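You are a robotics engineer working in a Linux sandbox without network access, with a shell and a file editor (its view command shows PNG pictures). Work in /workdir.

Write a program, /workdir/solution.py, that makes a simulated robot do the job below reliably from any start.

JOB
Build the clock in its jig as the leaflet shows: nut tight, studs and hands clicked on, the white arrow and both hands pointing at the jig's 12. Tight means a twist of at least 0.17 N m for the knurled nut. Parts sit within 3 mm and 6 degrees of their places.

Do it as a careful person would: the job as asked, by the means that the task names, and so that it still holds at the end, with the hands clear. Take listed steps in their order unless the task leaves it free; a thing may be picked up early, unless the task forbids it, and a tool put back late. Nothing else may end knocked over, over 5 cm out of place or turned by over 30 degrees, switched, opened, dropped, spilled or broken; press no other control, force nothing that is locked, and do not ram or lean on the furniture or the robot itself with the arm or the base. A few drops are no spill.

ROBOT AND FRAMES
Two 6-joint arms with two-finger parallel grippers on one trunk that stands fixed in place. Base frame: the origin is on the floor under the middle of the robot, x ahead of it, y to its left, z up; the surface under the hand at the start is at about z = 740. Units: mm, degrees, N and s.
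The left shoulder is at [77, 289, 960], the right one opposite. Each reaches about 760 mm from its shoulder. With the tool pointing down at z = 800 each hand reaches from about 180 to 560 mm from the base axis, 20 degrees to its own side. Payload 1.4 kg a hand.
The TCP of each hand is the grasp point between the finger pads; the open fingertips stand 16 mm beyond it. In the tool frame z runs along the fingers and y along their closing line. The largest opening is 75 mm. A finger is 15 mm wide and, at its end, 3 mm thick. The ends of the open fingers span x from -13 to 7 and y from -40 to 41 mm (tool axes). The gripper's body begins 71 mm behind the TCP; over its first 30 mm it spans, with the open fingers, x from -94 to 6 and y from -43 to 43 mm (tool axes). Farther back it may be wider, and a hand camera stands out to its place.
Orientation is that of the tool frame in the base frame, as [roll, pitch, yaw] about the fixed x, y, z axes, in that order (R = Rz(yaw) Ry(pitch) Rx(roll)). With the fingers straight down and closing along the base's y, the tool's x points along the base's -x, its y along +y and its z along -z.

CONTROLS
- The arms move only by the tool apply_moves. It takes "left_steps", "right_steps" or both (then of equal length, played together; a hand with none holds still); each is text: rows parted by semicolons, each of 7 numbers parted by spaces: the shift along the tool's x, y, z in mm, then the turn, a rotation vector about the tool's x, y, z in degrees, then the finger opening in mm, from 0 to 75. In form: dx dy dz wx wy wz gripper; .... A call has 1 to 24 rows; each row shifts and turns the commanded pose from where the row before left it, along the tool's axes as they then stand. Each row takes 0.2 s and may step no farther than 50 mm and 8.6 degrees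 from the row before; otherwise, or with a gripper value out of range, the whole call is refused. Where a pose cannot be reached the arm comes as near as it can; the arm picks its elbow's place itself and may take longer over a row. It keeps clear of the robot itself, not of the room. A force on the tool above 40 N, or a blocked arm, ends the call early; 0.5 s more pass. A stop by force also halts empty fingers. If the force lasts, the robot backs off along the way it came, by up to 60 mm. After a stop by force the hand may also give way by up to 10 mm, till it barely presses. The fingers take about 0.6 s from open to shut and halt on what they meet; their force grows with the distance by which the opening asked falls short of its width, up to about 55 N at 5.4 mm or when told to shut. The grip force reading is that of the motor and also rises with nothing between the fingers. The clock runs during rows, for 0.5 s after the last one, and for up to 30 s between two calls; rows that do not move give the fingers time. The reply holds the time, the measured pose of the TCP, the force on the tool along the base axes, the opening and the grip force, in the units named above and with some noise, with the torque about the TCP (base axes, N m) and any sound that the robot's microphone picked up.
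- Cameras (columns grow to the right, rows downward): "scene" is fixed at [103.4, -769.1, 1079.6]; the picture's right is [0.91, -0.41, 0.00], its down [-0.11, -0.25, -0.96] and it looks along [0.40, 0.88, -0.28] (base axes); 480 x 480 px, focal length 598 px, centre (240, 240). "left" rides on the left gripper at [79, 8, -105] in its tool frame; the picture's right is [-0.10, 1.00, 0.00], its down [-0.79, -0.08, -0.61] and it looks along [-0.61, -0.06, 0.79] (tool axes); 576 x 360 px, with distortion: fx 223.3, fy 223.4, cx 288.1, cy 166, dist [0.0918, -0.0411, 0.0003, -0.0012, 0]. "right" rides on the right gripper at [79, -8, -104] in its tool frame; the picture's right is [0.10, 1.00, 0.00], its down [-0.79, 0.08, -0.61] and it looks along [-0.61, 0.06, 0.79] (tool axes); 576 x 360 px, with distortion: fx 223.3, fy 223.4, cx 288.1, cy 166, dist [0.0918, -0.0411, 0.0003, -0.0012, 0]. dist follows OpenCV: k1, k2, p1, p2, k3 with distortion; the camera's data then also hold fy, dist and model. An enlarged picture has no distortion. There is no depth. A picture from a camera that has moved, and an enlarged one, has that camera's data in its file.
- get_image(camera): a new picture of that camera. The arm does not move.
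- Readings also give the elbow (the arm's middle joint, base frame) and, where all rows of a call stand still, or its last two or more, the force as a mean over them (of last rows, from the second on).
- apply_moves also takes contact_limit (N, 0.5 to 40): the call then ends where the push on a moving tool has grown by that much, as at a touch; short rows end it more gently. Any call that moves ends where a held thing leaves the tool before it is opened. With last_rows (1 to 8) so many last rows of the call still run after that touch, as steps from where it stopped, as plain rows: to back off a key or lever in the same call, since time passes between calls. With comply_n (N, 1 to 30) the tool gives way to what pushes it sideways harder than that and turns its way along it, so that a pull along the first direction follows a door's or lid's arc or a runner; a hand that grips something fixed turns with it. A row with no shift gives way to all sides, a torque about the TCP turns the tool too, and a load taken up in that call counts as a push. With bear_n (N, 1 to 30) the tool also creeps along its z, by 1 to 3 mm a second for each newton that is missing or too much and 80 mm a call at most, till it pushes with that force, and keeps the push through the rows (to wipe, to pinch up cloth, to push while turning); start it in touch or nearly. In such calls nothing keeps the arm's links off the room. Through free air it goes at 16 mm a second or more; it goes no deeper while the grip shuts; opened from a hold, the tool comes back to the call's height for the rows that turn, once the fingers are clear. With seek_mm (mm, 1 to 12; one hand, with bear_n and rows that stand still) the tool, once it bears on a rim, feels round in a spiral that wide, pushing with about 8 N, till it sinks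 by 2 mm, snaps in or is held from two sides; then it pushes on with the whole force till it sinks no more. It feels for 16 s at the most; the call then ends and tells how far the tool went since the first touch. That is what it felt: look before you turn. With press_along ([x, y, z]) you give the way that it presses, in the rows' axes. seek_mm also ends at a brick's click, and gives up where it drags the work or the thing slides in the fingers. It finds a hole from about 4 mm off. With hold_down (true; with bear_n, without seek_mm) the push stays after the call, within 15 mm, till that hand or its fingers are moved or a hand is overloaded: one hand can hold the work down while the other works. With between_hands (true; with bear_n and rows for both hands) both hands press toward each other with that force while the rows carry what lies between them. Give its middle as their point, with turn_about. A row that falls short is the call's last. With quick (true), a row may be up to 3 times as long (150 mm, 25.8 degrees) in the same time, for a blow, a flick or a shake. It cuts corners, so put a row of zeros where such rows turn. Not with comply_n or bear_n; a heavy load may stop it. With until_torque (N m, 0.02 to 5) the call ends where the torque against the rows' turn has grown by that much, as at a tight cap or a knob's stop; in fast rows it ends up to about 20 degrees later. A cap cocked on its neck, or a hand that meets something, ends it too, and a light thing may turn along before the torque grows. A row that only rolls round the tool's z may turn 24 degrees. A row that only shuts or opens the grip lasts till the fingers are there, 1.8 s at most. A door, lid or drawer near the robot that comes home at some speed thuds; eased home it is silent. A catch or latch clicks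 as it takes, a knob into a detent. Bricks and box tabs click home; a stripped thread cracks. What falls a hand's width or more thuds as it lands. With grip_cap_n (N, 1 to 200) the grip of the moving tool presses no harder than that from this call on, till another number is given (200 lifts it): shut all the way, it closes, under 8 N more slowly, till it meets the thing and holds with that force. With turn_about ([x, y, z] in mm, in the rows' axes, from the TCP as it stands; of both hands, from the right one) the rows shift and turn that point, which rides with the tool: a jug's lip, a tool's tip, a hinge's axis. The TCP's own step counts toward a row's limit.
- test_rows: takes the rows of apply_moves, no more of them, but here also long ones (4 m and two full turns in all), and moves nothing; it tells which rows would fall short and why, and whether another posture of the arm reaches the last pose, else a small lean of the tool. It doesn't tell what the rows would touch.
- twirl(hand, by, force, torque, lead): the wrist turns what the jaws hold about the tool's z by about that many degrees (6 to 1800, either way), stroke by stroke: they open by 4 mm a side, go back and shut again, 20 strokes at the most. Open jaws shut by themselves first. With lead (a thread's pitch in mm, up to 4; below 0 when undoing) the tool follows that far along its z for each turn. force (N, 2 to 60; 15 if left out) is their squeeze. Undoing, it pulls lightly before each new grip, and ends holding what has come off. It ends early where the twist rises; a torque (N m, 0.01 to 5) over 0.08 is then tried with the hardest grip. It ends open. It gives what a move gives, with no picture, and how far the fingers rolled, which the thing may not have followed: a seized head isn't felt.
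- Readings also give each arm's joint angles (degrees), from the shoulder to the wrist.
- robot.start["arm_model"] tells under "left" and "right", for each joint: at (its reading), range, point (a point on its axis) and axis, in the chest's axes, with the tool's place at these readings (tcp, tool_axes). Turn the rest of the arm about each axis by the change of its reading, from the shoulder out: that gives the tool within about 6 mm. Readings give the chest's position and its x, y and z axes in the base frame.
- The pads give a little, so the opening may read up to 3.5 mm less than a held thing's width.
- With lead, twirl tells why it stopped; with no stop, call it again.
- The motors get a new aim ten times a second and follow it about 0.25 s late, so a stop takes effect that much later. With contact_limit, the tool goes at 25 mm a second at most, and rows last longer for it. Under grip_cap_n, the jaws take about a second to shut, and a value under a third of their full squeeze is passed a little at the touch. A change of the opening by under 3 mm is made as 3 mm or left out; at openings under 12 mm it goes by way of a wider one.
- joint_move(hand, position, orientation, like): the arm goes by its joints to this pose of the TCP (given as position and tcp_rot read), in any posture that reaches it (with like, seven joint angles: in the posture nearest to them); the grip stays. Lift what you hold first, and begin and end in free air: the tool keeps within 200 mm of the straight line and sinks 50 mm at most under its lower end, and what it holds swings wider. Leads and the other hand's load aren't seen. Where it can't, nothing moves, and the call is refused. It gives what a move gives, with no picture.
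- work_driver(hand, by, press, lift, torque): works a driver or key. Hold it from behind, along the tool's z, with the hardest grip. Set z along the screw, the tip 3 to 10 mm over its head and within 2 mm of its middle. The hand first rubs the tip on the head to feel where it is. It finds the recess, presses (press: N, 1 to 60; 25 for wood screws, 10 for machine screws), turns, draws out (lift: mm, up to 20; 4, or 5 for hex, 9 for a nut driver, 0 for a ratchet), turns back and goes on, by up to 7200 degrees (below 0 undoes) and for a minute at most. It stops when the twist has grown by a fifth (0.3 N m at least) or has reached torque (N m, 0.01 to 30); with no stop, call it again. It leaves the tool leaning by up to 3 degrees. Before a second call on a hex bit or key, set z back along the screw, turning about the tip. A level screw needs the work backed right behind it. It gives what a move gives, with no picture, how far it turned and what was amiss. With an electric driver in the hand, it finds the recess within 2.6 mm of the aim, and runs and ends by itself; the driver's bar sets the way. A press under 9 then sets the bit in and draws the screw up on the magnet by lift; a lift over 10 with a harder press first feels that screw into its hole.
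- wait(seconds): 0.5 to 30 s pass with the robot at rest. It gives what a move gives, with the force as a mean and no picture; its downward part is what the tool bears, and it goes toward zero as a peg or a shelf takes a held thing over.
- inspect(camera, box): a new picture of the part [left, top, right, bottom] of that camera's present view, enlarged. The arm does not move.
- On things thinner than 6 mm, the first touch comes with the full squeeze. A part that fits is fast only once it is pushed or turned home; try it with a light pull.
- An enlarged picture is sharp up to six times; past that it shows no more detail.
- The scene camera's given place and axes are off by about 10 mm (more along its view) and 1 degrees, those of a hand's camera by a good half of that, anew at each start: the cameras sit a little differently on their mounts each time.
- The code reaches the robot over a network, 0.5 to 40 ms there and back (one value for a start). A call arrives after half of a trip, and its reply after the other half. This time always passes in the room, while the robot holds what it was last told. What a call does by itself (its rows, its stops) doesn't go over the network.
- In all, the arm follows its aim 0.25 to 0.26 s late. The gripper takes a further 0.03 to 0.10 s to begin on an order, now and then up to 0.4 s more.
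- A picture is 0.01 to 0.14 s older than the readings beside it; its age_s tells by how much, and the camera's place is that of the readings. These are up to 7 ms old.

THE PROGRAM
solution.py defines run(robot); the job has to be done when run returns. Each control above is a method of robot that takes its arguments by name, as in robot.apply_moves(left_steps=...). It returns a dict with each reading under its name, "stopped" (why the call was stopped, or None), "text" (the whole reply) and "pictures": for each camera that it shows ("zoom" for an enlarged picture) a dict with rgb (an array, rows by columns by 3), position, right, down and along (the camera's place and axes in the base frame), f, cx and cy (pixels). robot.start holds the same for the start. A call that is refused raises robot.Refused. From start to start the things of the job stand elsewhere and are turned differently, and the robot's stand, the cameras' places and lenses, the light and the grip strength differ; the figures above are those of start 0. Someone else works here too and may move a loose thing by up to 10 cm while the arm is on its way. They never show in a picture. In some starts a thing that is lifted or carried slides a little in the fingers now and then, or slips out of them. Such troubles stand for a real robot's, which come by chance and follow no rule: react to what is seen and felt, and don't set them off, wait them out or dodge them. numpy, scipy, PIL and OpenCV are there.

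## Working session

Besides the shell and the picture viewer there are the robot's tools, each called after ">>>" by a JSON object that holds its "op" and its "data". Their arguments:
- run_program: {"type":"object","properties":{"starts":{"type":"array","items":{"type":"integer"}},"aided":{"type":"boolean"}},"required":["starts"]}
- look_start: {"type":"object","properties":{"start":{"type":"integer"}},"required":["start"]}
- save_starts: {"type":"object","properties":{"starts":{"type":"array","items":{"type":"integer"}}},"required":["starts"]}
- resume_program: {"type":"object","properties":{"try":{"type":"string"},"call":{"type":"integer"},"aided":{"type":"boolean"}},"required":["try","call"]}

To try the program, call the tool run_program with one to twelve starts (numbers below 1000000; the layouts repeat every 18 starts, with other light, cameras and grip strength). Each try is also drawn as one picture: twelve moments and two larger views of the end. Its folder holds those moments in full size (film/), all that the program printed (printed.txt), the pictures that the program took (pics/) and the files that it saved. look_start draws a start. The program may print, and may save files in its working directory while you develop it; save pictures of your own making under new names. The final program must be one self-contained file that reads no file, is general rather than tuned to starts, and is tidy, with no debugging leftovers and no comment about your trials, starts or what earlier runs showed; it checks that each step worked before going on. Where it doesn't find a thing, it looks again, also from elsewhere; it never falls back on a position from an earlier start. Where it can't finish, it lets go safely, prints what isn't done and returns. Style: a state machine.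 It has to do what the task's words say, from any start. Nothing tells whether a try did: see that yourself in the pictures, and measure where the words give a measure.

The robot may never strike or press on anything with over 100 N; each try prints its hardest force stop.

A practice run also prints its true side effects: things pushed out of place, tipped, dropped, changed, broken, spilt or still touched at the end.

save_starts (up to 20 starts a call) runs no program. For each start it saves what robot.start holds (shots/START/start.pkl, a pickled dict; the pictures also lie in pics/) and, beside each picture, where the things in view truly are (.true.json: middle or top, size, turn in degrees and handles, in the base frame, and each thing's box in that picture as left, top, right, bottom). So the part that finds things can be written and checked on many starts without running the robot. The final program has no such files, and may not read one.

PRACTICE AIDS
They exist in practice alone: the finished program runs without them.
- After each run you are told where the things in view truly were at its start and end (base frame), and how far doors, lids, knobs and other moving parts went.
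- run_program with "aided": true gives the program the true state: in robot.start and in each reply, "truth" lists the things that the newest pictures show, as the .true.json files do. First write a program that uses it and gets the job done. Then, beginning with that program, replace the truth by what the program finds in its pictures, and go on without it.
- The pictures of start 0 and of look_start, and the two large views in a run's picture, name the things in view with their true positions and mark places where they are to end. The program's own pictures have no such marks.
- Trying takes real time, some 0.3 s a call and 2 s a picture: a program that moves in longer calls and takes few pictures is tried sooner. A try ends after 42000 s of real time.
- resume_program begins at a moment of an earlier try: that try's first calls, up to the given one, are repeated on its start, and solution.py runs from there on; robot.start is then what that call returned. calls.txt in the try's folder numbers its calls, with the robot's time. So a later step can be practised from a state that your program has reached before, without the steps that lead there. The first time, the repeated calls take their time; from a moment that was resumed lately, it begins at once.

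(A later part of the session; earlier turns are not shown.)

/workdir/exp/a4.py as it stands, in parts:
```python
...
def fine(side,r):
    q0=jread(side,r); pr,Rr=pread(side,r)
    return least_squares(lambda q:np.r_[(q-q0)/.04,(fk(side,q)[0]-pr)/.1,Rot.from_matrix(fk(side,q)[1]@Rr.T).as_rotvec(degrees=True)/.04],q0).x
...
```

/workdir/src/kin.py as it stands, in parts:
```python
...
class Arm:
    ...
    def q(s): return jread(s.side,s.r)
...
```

>>> {"op": "run_program", "data": {"starts": [11], "aided": true}}

```text
start 11: the program ran to its end; ended at 158 s after 190 calls; force stops 0; side effects: none; picture: runs/008_start11/film.png
truly, at the start (base frame, mm): clock jig middle [418.0, 140.0, 764.0], turned -90.0 degrees; clock movement middle [440.0, -55.0, 777.0], turned -9.0 degrees; rubber gasket middle [313.0, -276.0, 759.0], turned -89.0 degrees; poured clock face middle [369.0, 503.0, 782.0], turned -93.0 degrees; brass washer middle [248.0, -278.0, 758.0], turned -89.0 degrees; knurled nut middle [415.0, -147.0, 754.0], turned -13.0 degrees; quarter stud middle [200.0, -62.0, 757.0], turned -65.0 degrees; hour stud middle [272.0, -133.0, 759.0], turned -89.0 degrees; hour stud middle [317.0, -176.0, 759.0], turned -89.0 degrees; quarter stud middle [193.0, -254.0, 748.0], turned 29.0 degrees; hour stud middle [290.0, -27.0, 746.0], turned 146.0 degrees; hour stud middle [192.0, 46.0, 746.0], turned 169.0 degrees; quarter stud middle [273.0, -177.0, 759.0], turned -89.0 degrees; hour stud middle [318.0, -220.0, 759.0], turned -89.0 degrees; hour stud middle [274.0, 19.0, 746.0], turned -139.0 degrees; quarter stud middle [316.0, -132.0, 759.0], turned -89.0 degrees
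truly, at the end (base frame, mm): clock jig middle [418.0, 140.0, 764.0], turned -90.0 degrees; clock movement middle [440.0, -55.0, 777.0], turned -9.0 degrees; rubber gasket middle [313.0, -276.0, 759.0], turned -89.0 degrees; poured clock face middle [369.0, 503.0, 782.0], turned -93.0 degrees; brass washer middle [248.0, -278.0, 758.0], turned -89.0 degrees; knurled nut middle [415.0, -147.0, 754.0], turned -13.0 degrees; quarter stud middle [200.0, -62.0, 757.0], turned -65.0 degrees; hour stud middle [272.0, -133.0, 759.0], turned -89.0 degrees; hour stud middle [317.0, -176.0, 759.0], turned -89.0 degrees; quarter stud middle [193.0, -254.0, 748.0], turned 29.0 degrees; hour stud middle [290.0, -27.0, 746.0], turned 146.0 degrees; hour stud middle [192.0, 46.0, 746.0], turned 169.0 degrees; quarter stud middle [273.0, -177.0, 759.0], turned -89.0 degrees; hour stud middle [318.0, -220.0, 759.0], turned -89.0 degrees; hour stud middle [274.0, 19.0, 746.0], turned -139.0 degrees; quarter stud middle [316.0, -132.0, 759.0], turned -89.0 degrees
1.2 [-0.43492171 -0.40762546  0.33238902  0.07508314 -0.03139292  0.25604609] None
```

```bash
cd /workdir; python3 - <<'E'
import sys; sys.path.insert(0,'/workdir/exp')
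from a4 import *
log=pickle.load(open('runs/008_start11/log.pkl','rb'))
for t in dict.fromkeys(l['tag'] for l in log):
    S=[l for l in log if l['tag']==t]; q=np.array([fine('right',l['r']) for l in S]); j=t[1]
    print(t,((q[:,j]-S[0]['cmd'][j])*100).round().astype(int),'others',np.ptp(q,axis=0))
E
```

```text
('j', 0) [-27 -20 -20 -19 -10 -10  -3  -3   5  12  18  24  25  28  33  33  34  43  43  60] others [0.86 0.06 0.11 0.04 0.02 0.07]
('j', 1) [-97 -93 -93 -78 -74 -64 -62 -60 -61  11  10  11  15  12  15  15  13  14  14  14] others [0.09 1.13 0.44 0.25 0.02 0.09]
('j', 2) [31 32 32 42 42 41 36 36 38 36 42 42 41 42 75 77 76 76 77 81] others [0.1  0.07 0.5  0.22 0.01 0.04]
('j', 3) [-50 -50 -42 -42 -42 -44 -47 -44  35  35  35  38  39  38  39  39  39  39  39  39] others [0.06 0.06 0.14 0.89 0.01 0.03]
('j', 4) [-63 -63 -63 -63 -63 -23 -13 -14 -14 -14 -13  -3  -3  -3  -3  -4  59  63  63  63] others [0.3  0.05 0.04 0.02 1.26 0.14]
('x', 0) [-2 -2  2  3  4 14 14 19 20 30 36 36 46 52 51 61 65 68 68 69] others [0.71 0.06 0.05 0.04 0.06 0.3 ]
('x', 3) [-53 -53 -53 -53 -54 -50  17  51  50  50  49  72  71  68  69  69  69  69 107 107] others [0.05 0.06 0.4  1.61 0.02 0.12]
('b', 0) [-11 -10  -3  -1   3   8  11  17  26  27  29  33  49  47  49  50  54  75  74  85] others [0.96 0.1  0.12 0.26 0.08 0.19]
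('b', 3) [-41 -35 -35   8  27  30  37  38  47  19  10   9 -10   6  67  68  47  51  60  69] others [0.17 0.11 0.52 1.1  0.05 0.22]
```

```bash
cd /workdir && ls && wc -l src/* exp/*
```

```text
exp
mont.py
pics
runs
shots
solution.py
src
start0
view
  103 src/geo.py
   54 src/kin.py
   92 src/solid.py
    2 exp/X11.pkl
   58 exp/a1.py
   32 exp/a2.py
   47 exp/a3.py
   27 exp/a4.py
   75 exp/a5.py
   28 exp/a6.py
   18 exp/e1.py
   47 exp/e2.py
   18 exp/e3.py
   17 exp/e4.py
  618 total
```

```bash
cd /workdir && cat src/kin.py src/geo.py src/solid.py
```

```text
import numpy as np, cv2, pickle, time
from scipy.spatial.transform import Rotation as Rot
from scipy.optimize import least_squares
SIDE={'left':-1.0,'right':1.0}
def rx(a):
    c,s=np.cos(np.radians(a)),np.sin(np.radians(a)); return np.array([[1,0,0],[0,c,-s],[0,s,c]])
def ry(a):
    c,s=np.cos(np.radians(a)),np.sin(np.radians(a)); return np.array([[c,0,s],[0,1,0],[-s,0,c]])
def rz(a):
    c,s=np.cos(np.radians(a)),np.sin(np.radians(a)); return np.array([[c,-s,0],[s,c,0],[0,0,1]])
def fk(side,q):
    A=rz(q[0]); W=A@ry(q[1]+q[2]+q[3]); R=W@rx(q[4])@rz(q[5])
    p=np.array([60,-300*SIDE[side],960.])+A@([20,0,0]+ry(q[1])@[0,0,264]+ry(q[1]+q[2])@[-60,0,245])+W@[0,0,74]+R@[44,0,166.3]
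    return p,R
def ik(side,p,R):
    w=p-R@[44,0,166.3]-[60,-300*SIDE[side],960.]
    a=np.degrees(np.arctan2(w[1],w[0])); L=rz(-a)@R
    pitch=np.degrees(np.arctan2(L[0,2],L[2,2]))%360
    M=ry(-pitch)@L
    b=np.degrees(np.arctan2(-M[1,2],M[2,2])); r=np.degrees(np.arctan2(-M[0,1],M[0,0]))
    x,_,z=rz(-a)@w-[20,0,0]-ry(pitch)@[0,0,74]
    l1,l2=264,np.hypot(60,245); c=(x*x+z*z-l1*l1-l2*l2)/(2*l1*l2)
    if abs(c)>1: return None
    e=np.arccos(c); s=np.degrees(np.arctan2(x,z)-np.arctan2(l2*np.sin(e),l1+l2*c)); e=np.degrees(e+np.arctan2(60,245))
    return np.array([a,s,e,pitch-s-e,b,r])
def jread(side,r):
    j=r[side+'_joint angles'];k=SIDE[side]
    return np.array([k*j[0],j[1],j[3],j[4],k*(j[5]-90),k*j[6]])
def pread(side,r):
    return np.array(r[side+'_position']),Rot.from_euler('xyz',r[side+'_tcp_rot'],degrees=True).as_matrix()
LO=np.array([-140,-85,18,-86,-86,-116.]);HI=np.array([140,115,172,86,86,116.])
def ok(q): return q is not None and np.all(q>LO) and np.all(q<HI)
def tool(heading,tilt): return rz(heading)@ry(180-tilt)
class Arm:
    def __init__(s,robot,side):
        s.robot,s.side=robot,side; s.r=robot.start; s.cmd=s.q; s.gap=s.r[side+'_finger_gap']
    @property
    def q(s): return jread(s.side,s.r)
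    def rows(s,qs,**k):
        out=[];p,R=fk(s.side,s.cmd)
        for q in qs:
            p2,R2=fk(s.side,q)
            out.append(' '.join('%.4f'%v for v in [*(R.T@(p2-p)),*Rot.from_matrix(R.T@R2).as_rotvec(degrees=True),min(s.gap,75)])); p,R=p2,R2
        for i in range(0,len(out),24):
            s.r=s.robot.apply_moves(**{s.side+'_steps':';'.join(out[i:i+24])},**k)
            if s.r['stopped']: print('STOP',s.r['stopped']); s.cmd=s.q; return
        s.cmd=np.array(qs[-1])
    def goto(s,q,**k):
        n=1
        while True:
            qs=[s.cmd+(q-s.cmd)*i/n for i in range(n+1)]; P=[fk(s.side,x) for x in qs]
            if all(np.linalg.norm(a[0]-b[0])<35 and Rot.from_matrix(a[1].T@b[1]).magnitude()<np.radians(8) for a,b in zip(P,P[1:])): break
            n+=1
        s.rows(qs[1:],**k)
"""Builds the poured clock in its jig with two soft arms and their hand cameras.

Lengths are in mm, angles in degrees, forces in N. A pose is a 4 x 4 matrix in the base frame.
"""
import itertools

import cv2
import numpy as np
from scipy.optimize import least_squares
from scipy.spatial import ConvexHull
from scipy.spatial.transform import Rotation


class Trouble(Exception):
    """A step did not work; the state machine looks again and retries it."""


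# ---------------------------------------------------------------- geometry

UP = np.array([0.0, 0.0, 1.0])


def shift(x=0.0, y=0.0, z=0.0):
    pose = np.eye(4)
    pose[:3, 3] = x, y, z
    return pose


def _turn(angle, i, j):
    pose = np.eye(4)
    angle = np.radians(angle)
    pose[i, i] = pose[j, j] = np.cos(angle)
    pose[j, i] = np.sin(angle)
    pose[i, j] = -pose[j, i]
    return pose


def rx(angle):
    return _turn(angle, 1, 2)


def ry(angle):
    return _turn(angle, 2, 0)


def rz(angle):
    return _turn(angle, 0, 1)


def inverse(pose):
    out = np.eye(4)
    out[:3, :3] = pose[:3, :3].T
    out[:3, 3] = -pose[:3, 3] @ pose[:3, :3]
    return out


def apply(pose, points):
    return np.asarray(points, float) @ pose[:3, :3].T + pose[:3, 3]


def from_step(step):
    """The pose that shifts by step[:3] and turns by the rotation vector step[3:]."""
    pose = shift(*step[:3])
    pose[:3, :3] = cv2.Rodrigues(np.radians(np.asarray(step[3:], float)))[0]
    return pose


def to_step(pose):
    return np.r_[pose[:3, 3], np.degrees(cv2.Rodrigues(pose[:3, :3])[0][:, 0])]


def unit(vectors):
    vectors = np.asarray(vectors, float)
    return vectors / (np.linalg.norm(vectors, axis=-1, keepdims=True) + 1e-12)


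def wrap(angle, period=360.0):
    return (angle + period / 2) % period - period / 2


def bearing(vector):
    return np.degrees(np.arctan2(vector[1], vector[0]))


def yaw_of(pose):
    return bearing(pose[:, 0])


def lean_of(pose):
    return np.degrees(np.arccos(np.clip(pose[2, 2], -1, 1)))


def at(pose):
    return pose[:3, 3].copy()


def apart(a, b):
    """Level distance between two points."""
    return np.hypot(a[0] - b[0], a[1] - b[1])


def raised(pose, height):
    return shift(z=height) @ pose


# ---------------------------------------------------------------- shapes

def circle(radius, z, x=0.0, y=0.0, corners=40):
    angles = np.linspace(0, 2 * np.pi, corners, endpoint=False)
    return np.c_[x + radius * np.cos(angles), y + radius * np.sin(angles), np.full(corners, z)]


def polygon(corners, z):
    return np.c_[np.array(corners, float), np.full(len(corners), z)]


class Solid:
    """A convex body between two matching loops of corners, both counter-clockwise."""

    def __init__(self, lower, upper, smooth=False):
        self.lower, self.upper, self.smooth = lower, upper, smooth
        self.corners = np.vstack([lower, upper])
        self.planes = np.unique(ConvexHull(self.corners).equations.round(6), axis=0)

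    def edges(self):
        """Each edge as: its ends, the normals of its two faces, whether it shows only in outline."""
        ahead = np.roll(self.lower, -1, axis=0), np.roll(self.upper, -1, axis=0)
        sides = unit(np.cross(ahead[0] - self.lower, self.upper - self.lower))
        for i, side in enumerate(sides):
            yield self.lower[i], ahead[0][i], side, -UP, False
            yield self.upper[i], ahead[1][i], side, UP, False
            yield self.lower[i], self.upper[i], side, sides[i - 1], self.smooth

    def hides(self, points, eye):
        start = points @ self.planes[:, :3].T + self.planes[:, 3] + 0.02
        slope = (eye - points) @ self.planes[:, :3].T
        cut = -start / np.where(slope == 0, 1e-9, slope)
        enters = np.where(slope < 0, cut, 0).max(axis=1)
        return enters < np.where(slope >= 0, cut, 1).min(axis=1)

    def distance(self, points):
        """A lower bound of each point's distance; below zero inside."""
        return (points @ self.planes[:, :3].T + self.planes[:, 3]).max(axis=1)


def cylinder(radius, foot, top, x=0.0, y=0.0, corners=40):
    return Solid(circle(radius, foot, x, y, corners), circle(radius, top, x, y, corners), True)


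def prism(corners, foot, top):
    return Solid(polygon(corners, foot), polygon(corners, top))


def oblong(x0, x1, y0, y1):
    (x0, x1), (y0, y1) = sorted((x0, x1)), sorted((y0, y1))
    return [(x0, y0), (x1, y0), (x1, y1), (x0, y1)]


def block(x0, x1, y0, y1, foot, top):
    return prism(oblong(x0, x1, y0, y1), foot, top)


class Shape:
    """Solids, with level marks (holes, print) on their tops, sampled along their edges."""

    def __init__(self, solids, marks=(), spacing=1.0):
        self.solids = solids
        self.corners = np.vstack([solid.corners for solid in solids] + list(marks))
        edges = [edge for solid in solids for edge in solid.edges()]
        for loop in marks:
            edges += [(a, b, UP, UP, False) for a, b in zip(loop, np.roll(loop, -1, axis=0))]
        samples = []
        for a, b, first, second, smooth in edges:
            count = max(1, round(np.linalg.norm(b - a) / spacing))
            samples += [[*(a + (b - a) * (i + 0.5) / count), *unit(b - a), *first, *second, smooth]
                        for i in range(count)]
        self.samples = np.array(samples)

    def outline(self, eye):
        """The edge points that show from the eye, and their directions."""
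        points, along, first, second, smooth = np.split(self.samples, [3, 6, 9, 12], axis=1)
        faces = [(normal * (eye - points)).sum(axis=1) > 0 for normal in (first, second)]
        shows = (faces[0] != faces[1]) | (faces[0] & (smooth[:, 0] == 0))
        points, along = points[shows], along[shows]
        shows = ~self.hides(points, eye)
        return points[shows], along[shows]

    def hides(self, points, eye):
        hidden = np.zeros(len(points), bool)
        for solid in self.solids:
            hidden |= solid.hides(points, eye)
        return hidden

    def distance(self, points):
        return np.min([solid.distance(points) for solid in self.solids], axis=0)
```

```bash
cd /workdir && cat exp/a1.py exp/a3.py exp/a4.py exp/a5.py; cat mont.py
```

```text
import sys,glob; sys.path.insert(0,'/workdir/src')
from kin import *
np.set_printoptions(precision=2,suppress=True,linewidth=200)
def rings(rgb):
    f=rgb.astype(np.float32); up=3
    w=cv2.resize(cv2.GaussianBlur(f[...,0],(0,0),0.5),None,fx=up,fy=up,interpolation=cv2.INTER_CUBIC)
    b=cv2.resize(cv2.GaussianBlur(f[...,2],(0,0),0.5),None,fx=up,fy=up,interpolation=cv2.INTER_CUBIC)
    m=((w>0.8*b)&(w>75)).astype(np.uint8)
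    cs,h=cv2.findContours(m,cv2.RETR_CCOMP,cv2.CHAIN_APPROX_NONE); out=[]
    for c,hh in zip(cs,h[0]):
        if hh[3]>=0 and 40<cv2.contourArea(c)<4000:
            e=cv2.fitEllipse(c); x,y=(np.array(e[0])+.5)/up-.5
            if abs(cv2.contourArea(c)/(np.pi*e[1][0]*e[1][1]/4)-1)<.05 and f[int(y),int(x)].max()<70: out.append((x,y,e[1][1]/up))
    return np.array(out)
def K(p): return np.array([[p['f'],0,p['cx']-.5],[0,p['f'],p['cy']-.5],[0,0,1]])
def data(f):
    face,log=pickle.load(open(f,'rb')); c=np.array(face['centre'])+[0,0,3]; out=[]
    ang=np.radians(face['yaw']+30*np.arange(12)); M=np.vstack([c+84*np.c_[np.cos(ang),np.sin(ang),0*ang],c])
    for i,l in enumerate(log):
        p=l['pic']; d=rings(p['rgb'])
        if len(d)<8: continue
        Rc=np.c_[p['right'],p['down'],p['along']]; X=(M-p['position'])@Rc; uv=(X/X[:,2:])@K(p).T; uv=uv[:,:2]
        best=max(((np.exp(-np.linalg.norm(uv[:,None]+(b[:2]-a)-d[None,:,:2],axis=2).min(1)**2/200).sum(),tuple(b[:2]-a)) for a in uv for b in d))
        D=np.linalg.norm(uv[:,None]+best[1]-d[None,:,:2],axis=2); j=D.argmin(1); k=(D.min(1)<22)
        if k.sum()<8: continue
        _,rv,tv=cv2.solvePnP(M[k]-c,d[j[k],:2].copy(),K(p),None)
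        e=cv2.projectPoints(M[k]-c,rv,tv,K(p),None)[0][:,0]-d[j[k],:2]
        if np.abs(e).max()>1: continue
        Rw=cv2.Rodrigues(rv)[0].T; pw=c-Rw@tv[:,0]
        pr,Rr=pread('left',l['r']); q=ik('left',pr,Rr)
        out.append(dict(i=i,M=M[k],uv=d[j[k],:2],K=K(p),q=l['q'],qk=q,cmd=l['cmd'],prev=log[i-1]['cmd'],Rw=Rw,pw=pw,Rc=Rc,pc=p['position'],e=e.std(),Rm=Rr.T@Rc,pm=Rr.T@(p['position']-pr)))
    return c,out
def torques(q):
    def pts(q):
        A=rz(q[0]); W=A@ry(q[1]+q[2]+q[3]); R=W@rx(q[4])@rz(q[5])
        e=A@ry(q[1])@[0,0,264]; w=e+A@ry(q[1]+q[2])@[-60,0,245]; j5=w+W@[0,0,74]
        return 9.81e-3*(1.4*e/2+1.0*(e+w)/2+0.45*(w+W@[0,0,50])+0.4*(j5+R@[0,0,35])+0.7*(j5+R@[0,0,90]))[2]
    return np.array([(pts(q+d)-pts(q-d))/np.radians(.2) for d in np.eye(6)*.1])
if __name__=='__main__':
  for f in sorted(glob.glob('runs/004*/log.pkl')):
    c,D=data(f); print(f,len(D),'pnp px',np.mean([d['e'] for d in D]).round(2),'raw pos',np.mean([d['pw']-d['pc'] for d in D],0),np.std([d['pw']-d['pc'] for d in D],0),'ang',np.mean([np.degrees(Rot.from_matrix(d['Rw']@d['Rc'].T).magnitude()) for d in D]).round(2))
    Rm=Rot.from_matrix([d['Rm'] for d in D]).mean().as_matrix(); pm=np.mean([d['pm'] for d in D],0); print(' mount',pm,np.std([d['pm'] for d in D],0))
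    for d in D: d['tau']=torques(d['q']); d['dir']=np.sign(d['cmd']-d['prev'])*(d['i']%2)
    def model(x,d):
        q=d['q']+x[:6]+x[15:21]*d['tau']+x[21:27]*d['dir']+x[27:33]*np.tanh(d['tau']/.05)+x[33:39]*(d['q']-[0,30,80,50,0,0])/100
        p,R=fk('left',q); return p+R@(pm+x[6:9])+x[12:15],R@Rot.from_rotvec(x[9:12],degrees=True).as_matrix()@Rm
    for name,idx in [('off',list(range(15))),('+flex',list(range(21))),('+dir',list(range(27))),('+gsign',list(range(33))),('+scale',list(range(39)))]:
        def res(y):
            x=np.zeros(39); x[idx]=y; o=[y*.02]
            for d in D:
                p,R=model(x,d); X=(d['M']-p)@R; o.append((((X/X[:,2:])@d['K'].T)[:,:2]-d['uv']).ravel())
            return np.concatenate(o)
        s=least_squares(res,np.zeros(len(idx))); x=np.zeros(39); x[idx]=s.x
        E=[]
        for d in D:
            p,R=model(x,d); E.append([*(p+R@[0,0,140]-d['pw']-d['Rw']@[0,0,140]),*Rot.from_matrix(R@d['Rw'].T).as_rotvec(degrees=True)])
        print(' ',name,'rms px %.2f'%s.fun.std(),'tip err',np.std(E,0))
        if name in('off','+gsign','+scale'): print('     off',x[:6],'mount',x[6:12],'base',x[12:15],'\n     flex',x[15:21],'dir',x[21:27],'gs',x[27:33],'sc',x[33:])
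import sys; sys.path.insert(0,'/workdir/exp');sys.path.insert(0,'/workdir')
from a1 import *
from mont import mont
T,log=pickle.load(open('runs/006_start11/log.pkl','rb')); TT={t['name']:t for t in T}
RM={'left':Rot.from_matrix(np.reshape([-0.0982,-0.7866,-0.6096,0.9952,-0.0775,-0.0602,0,-0.6126,0.7904],(3,3))).as_matrix()}
RM['right']=np.diag([1,-1,1])@RM['left']@np.diag([-1,1,1])
def toolp(side,x,q):
    t=torques(q); p,R=fk(side,q+x[:6]+t*[0,-.04,-.08,-.3,-.6,0]+np.tanh(t/.05)*[0,0,0,-.12,-.07,0]); b=np.array([60,-300*SIDE[side],960]); B=Rot.from_rotvec([*x[15:17],0],degrees=True).as_matrix()
    return B@(p-b)+b+x[12:15],B@R
def cam(side,x,q):
    p,R=toolp(side,x,q); return p+R@([79.24,-7.75*SIDE[side],-104.9]+x[6:9]),R@Rot.from_rotvec(x[9:12],degrees=True).as_matrix()@RM[side]
def proj(l,x,P):
    p,R=cam(l['side'],x,l['q']); X=(P-p)@R; return ((X/X[...,2:])@K(l['pic']).T)[...,:2]
def holes(rgb):
    g=rgb[...,0].astype(np.float32); bg=cv2.medianBlur(rgb[...,0].copy(),31); n,lab,st,c=cv2.connectedComponentsWithStats(((g<.55*bg)&(bg>100)).astype(np.uint8))
    return np.array([c[i] for i in range(1,n) if 15<st[i,4]<160 and st[i,4]>.65*st[i,2]*st[i,3] and g[lab==i].min()<70])
X={}
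for side,tag in(('left','face'),('right','rack')):
    if tag=='face':
        a=np.radians(30*np.arange(12)); M=np.vstack([84*np.c_[np.cos(a),np.sin(a),0*a],[0,0,0]]); g0=np.array([369,503,-93.]); z=785
    else:
        M=np.array([[i,j,0.] for i in(-44,0,44) for j in(-66,-22,22,66)]); g0=np.array([272.5,-155,1.2]); z=757
    W=lambda g:M@rz(g[2]).T+[g[0],g[1],z]
    obs=[]
    for l in log:
        if l['tag']!=tag: continue
        d=(rings if tag=='face' else holes)(l['pic']['rgb'])[:,:2]; uv=proj(l,np.zeros(17),W(g0))
        best=max(((np.exp(-np.linalg.norm(uv[:,None]+(b-a)-d[None],axis=2).min(1)**2/200).sum()-np.linalg.norm(b-a)/100,tuple(b-a)) for a in uv for b in d))
        D=np.linalg.norm(uv[:,None]+best[1]-d[None],axis=2); k=D.min(1)<15; obs.append((l,k,d[D.argmin(1)[k]]))
    sig=np.array([1,1,1,3,3,3,4,4,4,.5,.5,.5,10,10,10,.5,1,.3,.3,.3])
    f=lambda y:np.concatenate([y/sig*.5]+[(proj(l,y,W(g0+y[17:])[k])-uv).ravel() for l,k,uv in obs])
    s=least_squares(f,np.zeros(20),loss='soft_l1'); X[side]=s.x; print(side,np.median(np.abs(s.fun)),s.x)
pickle.dump(X,open('exp/X11.pkl','wb'))
def rect(l,c,yaw,z,half,ppm,step=5):
    hx,hy=half
    gx,gy=np.meshgrid(np.arange(-hx*ppm,hx*ppm+1)/ppm,-np.arange(-hy*ppm,hy*ppm+1)/ppm)
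    P=np.stack([gx,gy,0*gx],-1)@(rz(yaw) if np.isscalar(yaw) else yaw).T+[c[0],c[1],z]; uv=proj(l,X[l['side']],P).astype(np.float32)
    im=cv2.remap(l['pic']['rgb'][:,:,::-1].copy(),uv[...,0],uv[...,1],cv2.INTER_CUBIC); o=im.copy()
    for k in range(-200,201,step):
        col=(0,0,255) if k==0 else (255,0,0) if k%(2*step)==0 else (0,160,0)
        cv2.line(o,(int((k+hx)*ppm),0),(int((k+hx)*ppm),9999),col,1); cv2.line(o,(0,int((hy-k)*ppm)),(9999,int((hy-k)*ppm)),col,1)
    im=cv2.addWeighted(im,.7,o,.3,0)
    for k in range(-200,201,2*step):
        cv2.putText(im,str(k),(int((k+hx)*ppm)-8,10),0,.35,(0,0,160),1); cv2.putText(im,str(k),(0,int((hy-k)*ppm)+4),0,.35,(0,0,160),1)
    return im
if __name__=='__main__':
    mont([rect(log[47],(418,140),0,760,(130,110),3,10),rect(log[48],(418,140),0,780,(130,110),3,10),rect(log[12],(272.5+70,-155-30),1.2,757,(170,145),2.3,10),rect(log[49],(418,140),0,788,(130,110),3,10)],'view/a.png',2)
import sys; sys.path.insert(0,'/workdir/exp')
from a1 import *
def jac(side,q):
    p,R=fk(side,q); J=[]
    for d in np.eye(6)*.01:
        p2,R2=fk(side,q+d); J.append([*(p2-p)/1000,*Rot.from_matrix(R2@R.T).as_rotvec()])
    return np.array(J).T/np.radians(.01)
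def fine(side,r):
    q0=jread(side,r); pr,Rr=pread(side,r)
    return least_squares(lambda q:np.r_[(q-q0)/.04,(fk(side,q)[0]-pr)/.1,Rot.from_matrix(fk(side,q)[1]@Rr.T).as_rotvec(degrees=True)/.04],q0).x
if __name__=='__main__':
  im=np.full((800,1500,3),255,np.uint8)
  for n,f in enumerate(sorted(glob.glob('runs/007*/log.pkl'))):
    log=pickle.load(open(f,'rb')); U=[];Tq=[]
    for l in log:
        l['q']=fine('right',l['r']); u=l['cmd']-l['q']; t=-jac('right',l['q']).T@[*l['r'].get('right_mean force',l['r']['right_wrist_force']),*l['r']['right_wrist_torque']]
        if not l['r']['stopped']: U.append(u);Tq.append(t)
        if l['tag']!='step' and n==0: print(l['tag'],l['r']['right_position'],l['r']['right_wrist_force'],u,t,l['r']['stopped'])
    U=np.array(U);Tq=np.array(Tq); print('Kp Nm/rad',[np.polyfit(np.radians(U[:,j]),Tq[:,j],1).round(2) for j in range(6)])
    S=[l for l in log if l['tag']=='step']
    for h in (0,1):
        s=S[h*40:h*40+40]; c=np.array([l['cmd'] for l in s]); q=np.array([l['q'] for l in s]); q-=c[-1]; c=c-c[-1]
        for j in range(6):
            o=np.array([125+250*j,100+200*(2*n+h)]); P=(np.c_[c[:,j],-q[:,j]]*75+o).astype(np.int32)
            cv2.line(im,tuple(o+[-75,75]),tuple(o+[75,-75]),(200,200,200)); cv2.line(im,tuple(o+[-75,0]),tuple(o+[75,0]),(200,200,200))
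            cv2.polylines(im,[P],False,(200,0,0),1); [cv2.circle(im,tuple(p),2,(0,0,200),-1) for p in P]
  cv2.imwrite('view/a.png',im)
import sys; sys.path.insert(0,'/workdir/exp');sys.path.insert(0,'/workdir')
import a3, pickle
from mont import mont
exec(open('src/geo.py').read()+open('src/solid.py').read())
np.set_printoptions(precision=2,suppress=True,linewidth=200)
class V:
    def __init__(s,l):
        p,R=a3.cam(l['side'],a3.X[l['side']],l['q']); s.T=shift(*p); s.T[:3,:3]=R; s.K=a3.K(l['pic']); s.rgb=l['pic']['rgb']
        s.lab=cv2.GaussianBlur(cv2.cvtColor(s.rgb.astype(np.float32)/255,cv2.COLOR_RGB2Lab),(0,0),.8)
    def proj(s,P):
        X=apply(inverse(s.T),P); return ((X/X[...,2:])@s.K.T)[...,:2]
    def cont(s,sh,T):
        P,D=sh.outline(apply(inverse(T),at(s.T))); u=s.proj(apply(T,P)); t=unit(s.proj(apply(T,P+.1*D))-u); return P,u,t[:,::-1]*[1,-1]
    def edges(s,u,n,L):
        o=np.arange(-L-1,L+1.1,.5); xy=(u[:,None]+o[None,:,None]*n[:,None]).astype(np.float32)
        pr=cv2.remap(s.lab,xy[...,0],xy[...,1],cv2.INTER_CUBIC); g=np.linalg.norm(pr[:,2:]-pr[:,:-2],axis=2); o=o[2:-2]
        c=g[:,1:-1]; pk=(c>=g[:,:-2])&(c>g[:,2:]); w=pk*c/(c+4)*np.exp(-(o/L)**2); j=w.argmax(1); i=np.arange(len(u))
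        a,b,d=g[i,j],g[i,j+1],g[i,j+2]; ins=(u>3).all(1)&(u<[572,354]).all(1)
        return o[j]+.25*np.clip((a-d)/(a-2*b+d-1e-9),-1,1),pk[i,j]*b/(b+4)*ins
    def draw(s,sh,T,up=1):
        im=cv2.resize(s.rgb[:,:,::-1],None,fx=up,fy=up,interpolation=cv2.INTER_CUBIC)
        for u in s.cont(sh,T)[1]:
            x,y=np.round((u+.5)*up-.5).astype(int)
            if 0<=x<im.shape[1] and 0<=y<im.shape[0]: im[y,x]=(255,0,255)
        return im
def measure(name,make,d0,T0,views,free=(1,1,0,0,0,1),Ls=(10,8,6,4,3,3,2,2),search=25):
    d=np.array(d0,float); Ts=[]
    for v in views:
        gx,gy=[cv2.Sobel(v.lab,-1,*k)/8 for k in((1,0),(0,1))]; best=(0,)
        sh=make(*d)
        for yaw in (range(-12,13,2) if free[5] else [0]):
            P,u,n=v.cont(sh,T0@rz(yaw)); P=P[::3];n=n[::3]
            for dx in np.arange(-4,4.1,.33):
                for dy in np.arange(-4,4.1,.33):
                    T=shift(dx,dy)@T0@rz(yaw); x,y=np.clip(v.proj(apply(T,P)).round().astype(int),0,[575,357]).T
                    g=np.linalg.norm(gx[y,x]*n[:,:1]+gy[y,x]*n[:,1:],axis=1); sc=(g/(g+3)).mean()
                    if sc>best[0]: best=(sc,T)
        Ts.append(best[1])
    from scipy.spatial import cKDTree
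    for L in Ls:
        A=[];b=[]; sh=make(*d); shs=[make(*(d+.02*e)) for e in np.eye(len(d))]
        for k,(v,T) in enumerate(zip(views,Ts)):
            P,u,n=v.cont(sh,T); o,w=v.edges(u,n,L); w=w/(1+(o/(L/3))**2); J=np.zeros((len(P),len(d)+6*len(views)))
            for j,s2 in enumerate(shs):
                P2=s2.samples[:,:3]; P2=P2[cKDTree(P2).query(P)[1]]; J[:,j]=np.clip(((v.proj(apply(T,P2))-u)*n).sum(1)/.02,-12,12)
            for j in range(6): J[:,len(d)+6*k+j]=free[j]*((v.proj(apply(T@from_step(np.eye(6)[j]*.05),P))-u)*n).sum(1)/.05
            A.append(J*w[:,None]);b.append(o*w)
        A=np.vstack(A);b=np.concatenate(b); x=np.linalg.solve(A.T@A+np.eye(A.shape[1])*.3,A.T@b); d+=x[:len(d)]
        Ts=[T@from_step(x[len(d)+6*k:][:6]*free) for k,T in enumerate(Ts)]
    import inspect
    print(name,{k:round(float(x),2) for k,x in zip(inspect.signature(make).parameters,d)},[to_step(T)[[0,1,2,5]] for T in Ts[:2]])
    return [v.draw(make(*d),T) for v,T in zip(views,Ts)]
Vs=lambda a,b:[V(l) for l in a3.log[a:b]]
if __name__=='__main__':
    ims=[]
    ims+=measure('washer',lambda r,h:Shape([cylinder(r,0,2)],[circle(h,2)]),[12,4.4],shift(248,-278,757),Vs(26,28),(1,1,0,0,0,0))[:1]
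    ims+=measure('gasket',lambda r,h,t:Shape([cylinder(r,4-t,4)],[circle(h,4)]),[14,4.4,4],shift(313,-276,757),Vs(28,30),(1,1,0,0,0,0))[1:]
    ims+=measure('nut',lambda r,h,t:Shape([cylinder(r,10-t,10)],[circle(h,10)]),[10.7,4.3,10],shift(415,-147,749),Vs(34,36),(1,1,0,0,0,0))[:1]
    hand=lambda r,h,t,w0,xm,wm,L,z0,z1:Shape([cylinder(r,0,t),prism([(5,-w0),(xm,-wm),(L,0),(xm,wm),(5,w0)],z0,z1)],[circle(h,t,corners=20)])
    R=shift(272.5,-155,757)@rz(1.2)
    ims+=measure('hour',hand,[8,3,8,4,32,6.5,52,2,4],R@shift(103,-75),Vs(30,34))[2:]
    ims+=measure('minute',hand,[8,2,8,3,48,4.5,76,2,4],R@shift(103,-127),Vs(30,34))[1:3]
    ims+=measure('mov',lambda a,t,r1,z1,r2,z2,r3,z3,hw,hl,hz:Shape([block(-a,a,-a,a,0,t),cylinder(r1,t,z1),cylinder(r2,z1,z2,corners=20),cylinder(r3,z2,z3,corners=16),block(a,hl,-hw,hw,hz-1,hz)]),[28,16,4,40,2.7,48,1.7,56,9,44,2],shift(440,-55,749)@rz(81)@shift(-8),Vs(36,40))[:3]
    for i,c,r in((40,(272,-133),6),(41,(317,-176),6),(43,(273,-177),8),(44,(318,-220),6)):
        ims+=measure('stud',lambda r,t:Shape([cylinder(r,0,t)]),[r,10],shift(*c,757),Vs(i,i+1),(1,1,0,0,0,0),Ls=(5,4,3,2))[:i==43]
    for i,c,y in((42,(290,-27),146),(45,(274,19),-139)):
        for yy in (y,y+180): ims+=measure('lying',lambda r,t,p,l:Shape([cylinder(r,0,t),cylinder(p,-l,0,corners=20)]),[6,10,2.5,5],shift(*c,746)@rz(yy)@rx(90)@shift(z=-2.5),Vs(i,i+1),(1,0,1,0,1,0),Ls=(5,4,3,2))
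    mont(ims,'view/a.png',3,.9)
    def jig(p,r,t,i,o,h,s,g,b0,b1,bw,bt):
        return Shape([block(-110,130,-100,100,-20,0),block(-o,-i,-o,o,0,h),block(b0,b1,-bw,bw,0,bt)]+[cylinder(r,0,t,a*p,b*p,24) for a in(1,-1) for b in(1,-1)]+[block(a*s,a*i,b*i,b*o,0,h) for a in(1,-1) for b in(1,-1)]+[block(i,o,b*g,b*o,0,h) for b in(1,-1)],spacing=3)
    ims=measure('jig',jig,[61,9,20,29,37,8,17,12,109,130,14,28],shift(408,140,760),Vs(47,57),(1,1,.1,.1,.1,1),Ls=(5,4,3,3,2,2))
    def tray(x0,x1,y0,y1,rx_,ry_,h):
        return Shape([block(x0,x1,y0,y1,-17,-8),block(-rx_,rx_,-ry_,ry_,-8,0)]+[block(x-20,x+20,-129,-115,-8,0) for x in(-27,38)]+[block(92,114,y-11,y+11,-8,0) for y in(-74,-126)]+[block(x-4,x+4,y-12,y+12,-8,0) for x,y in((139,-74),(143,-126))],[circle(h,0,x,y,12) for x in(-44,0,44) for y in(-66,-22,22,66) if x<0 or y>60],spacing=3)
    ims=[ims[0],ims[2],ims[7]]+measure('tray',tray,[-72,228,-155,100,60,84,2.8],R,Vs(12,26),(1,1,.1,.1,.1,1),Ls=(8,6,5,4,3,3,2,2))[:6]
    mont(ims,'view/b.png',3,.9)
import sys,cv2,numpy as np
def mont(files,out,cols=2,scale=1.0,label=True):
    ims=[]
    for f in files:
        im=cv2.imread(f) if isinstance(f,str) else f
        im=cv2.resize(im,None,fx=scale,fy=scale,interpolation=cv2.INTER_AREA if scale<1 else cv2.INTER_CUBIC)
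        if label and isinstance(f,str): cv2.putText(im,f.split('/')[-1][:-4],(3,13),0,0.45,(0,0,255),1)
        ims.append(im)
    h=max(i.shape[0] for i in ims);w=max(i.shape[1] for i in ims)
    rows=(len(ims)+cols-1)//cols
    M=np.zeros((rows*h,cols*w,3),np.uint8)
    for k,i in enumerate(ims): M[k//cols*h:k//cols*h+i.shape[0],k%cols*w:k%cols*w+i.shape[1]]=i
    cv2.imwrite(out,M)
if __name__=='__main__':
    mont(sys.argv[3:],'/workdir/view/a.png',int(sys.argv[1]),float(sys.argv[2]))
```

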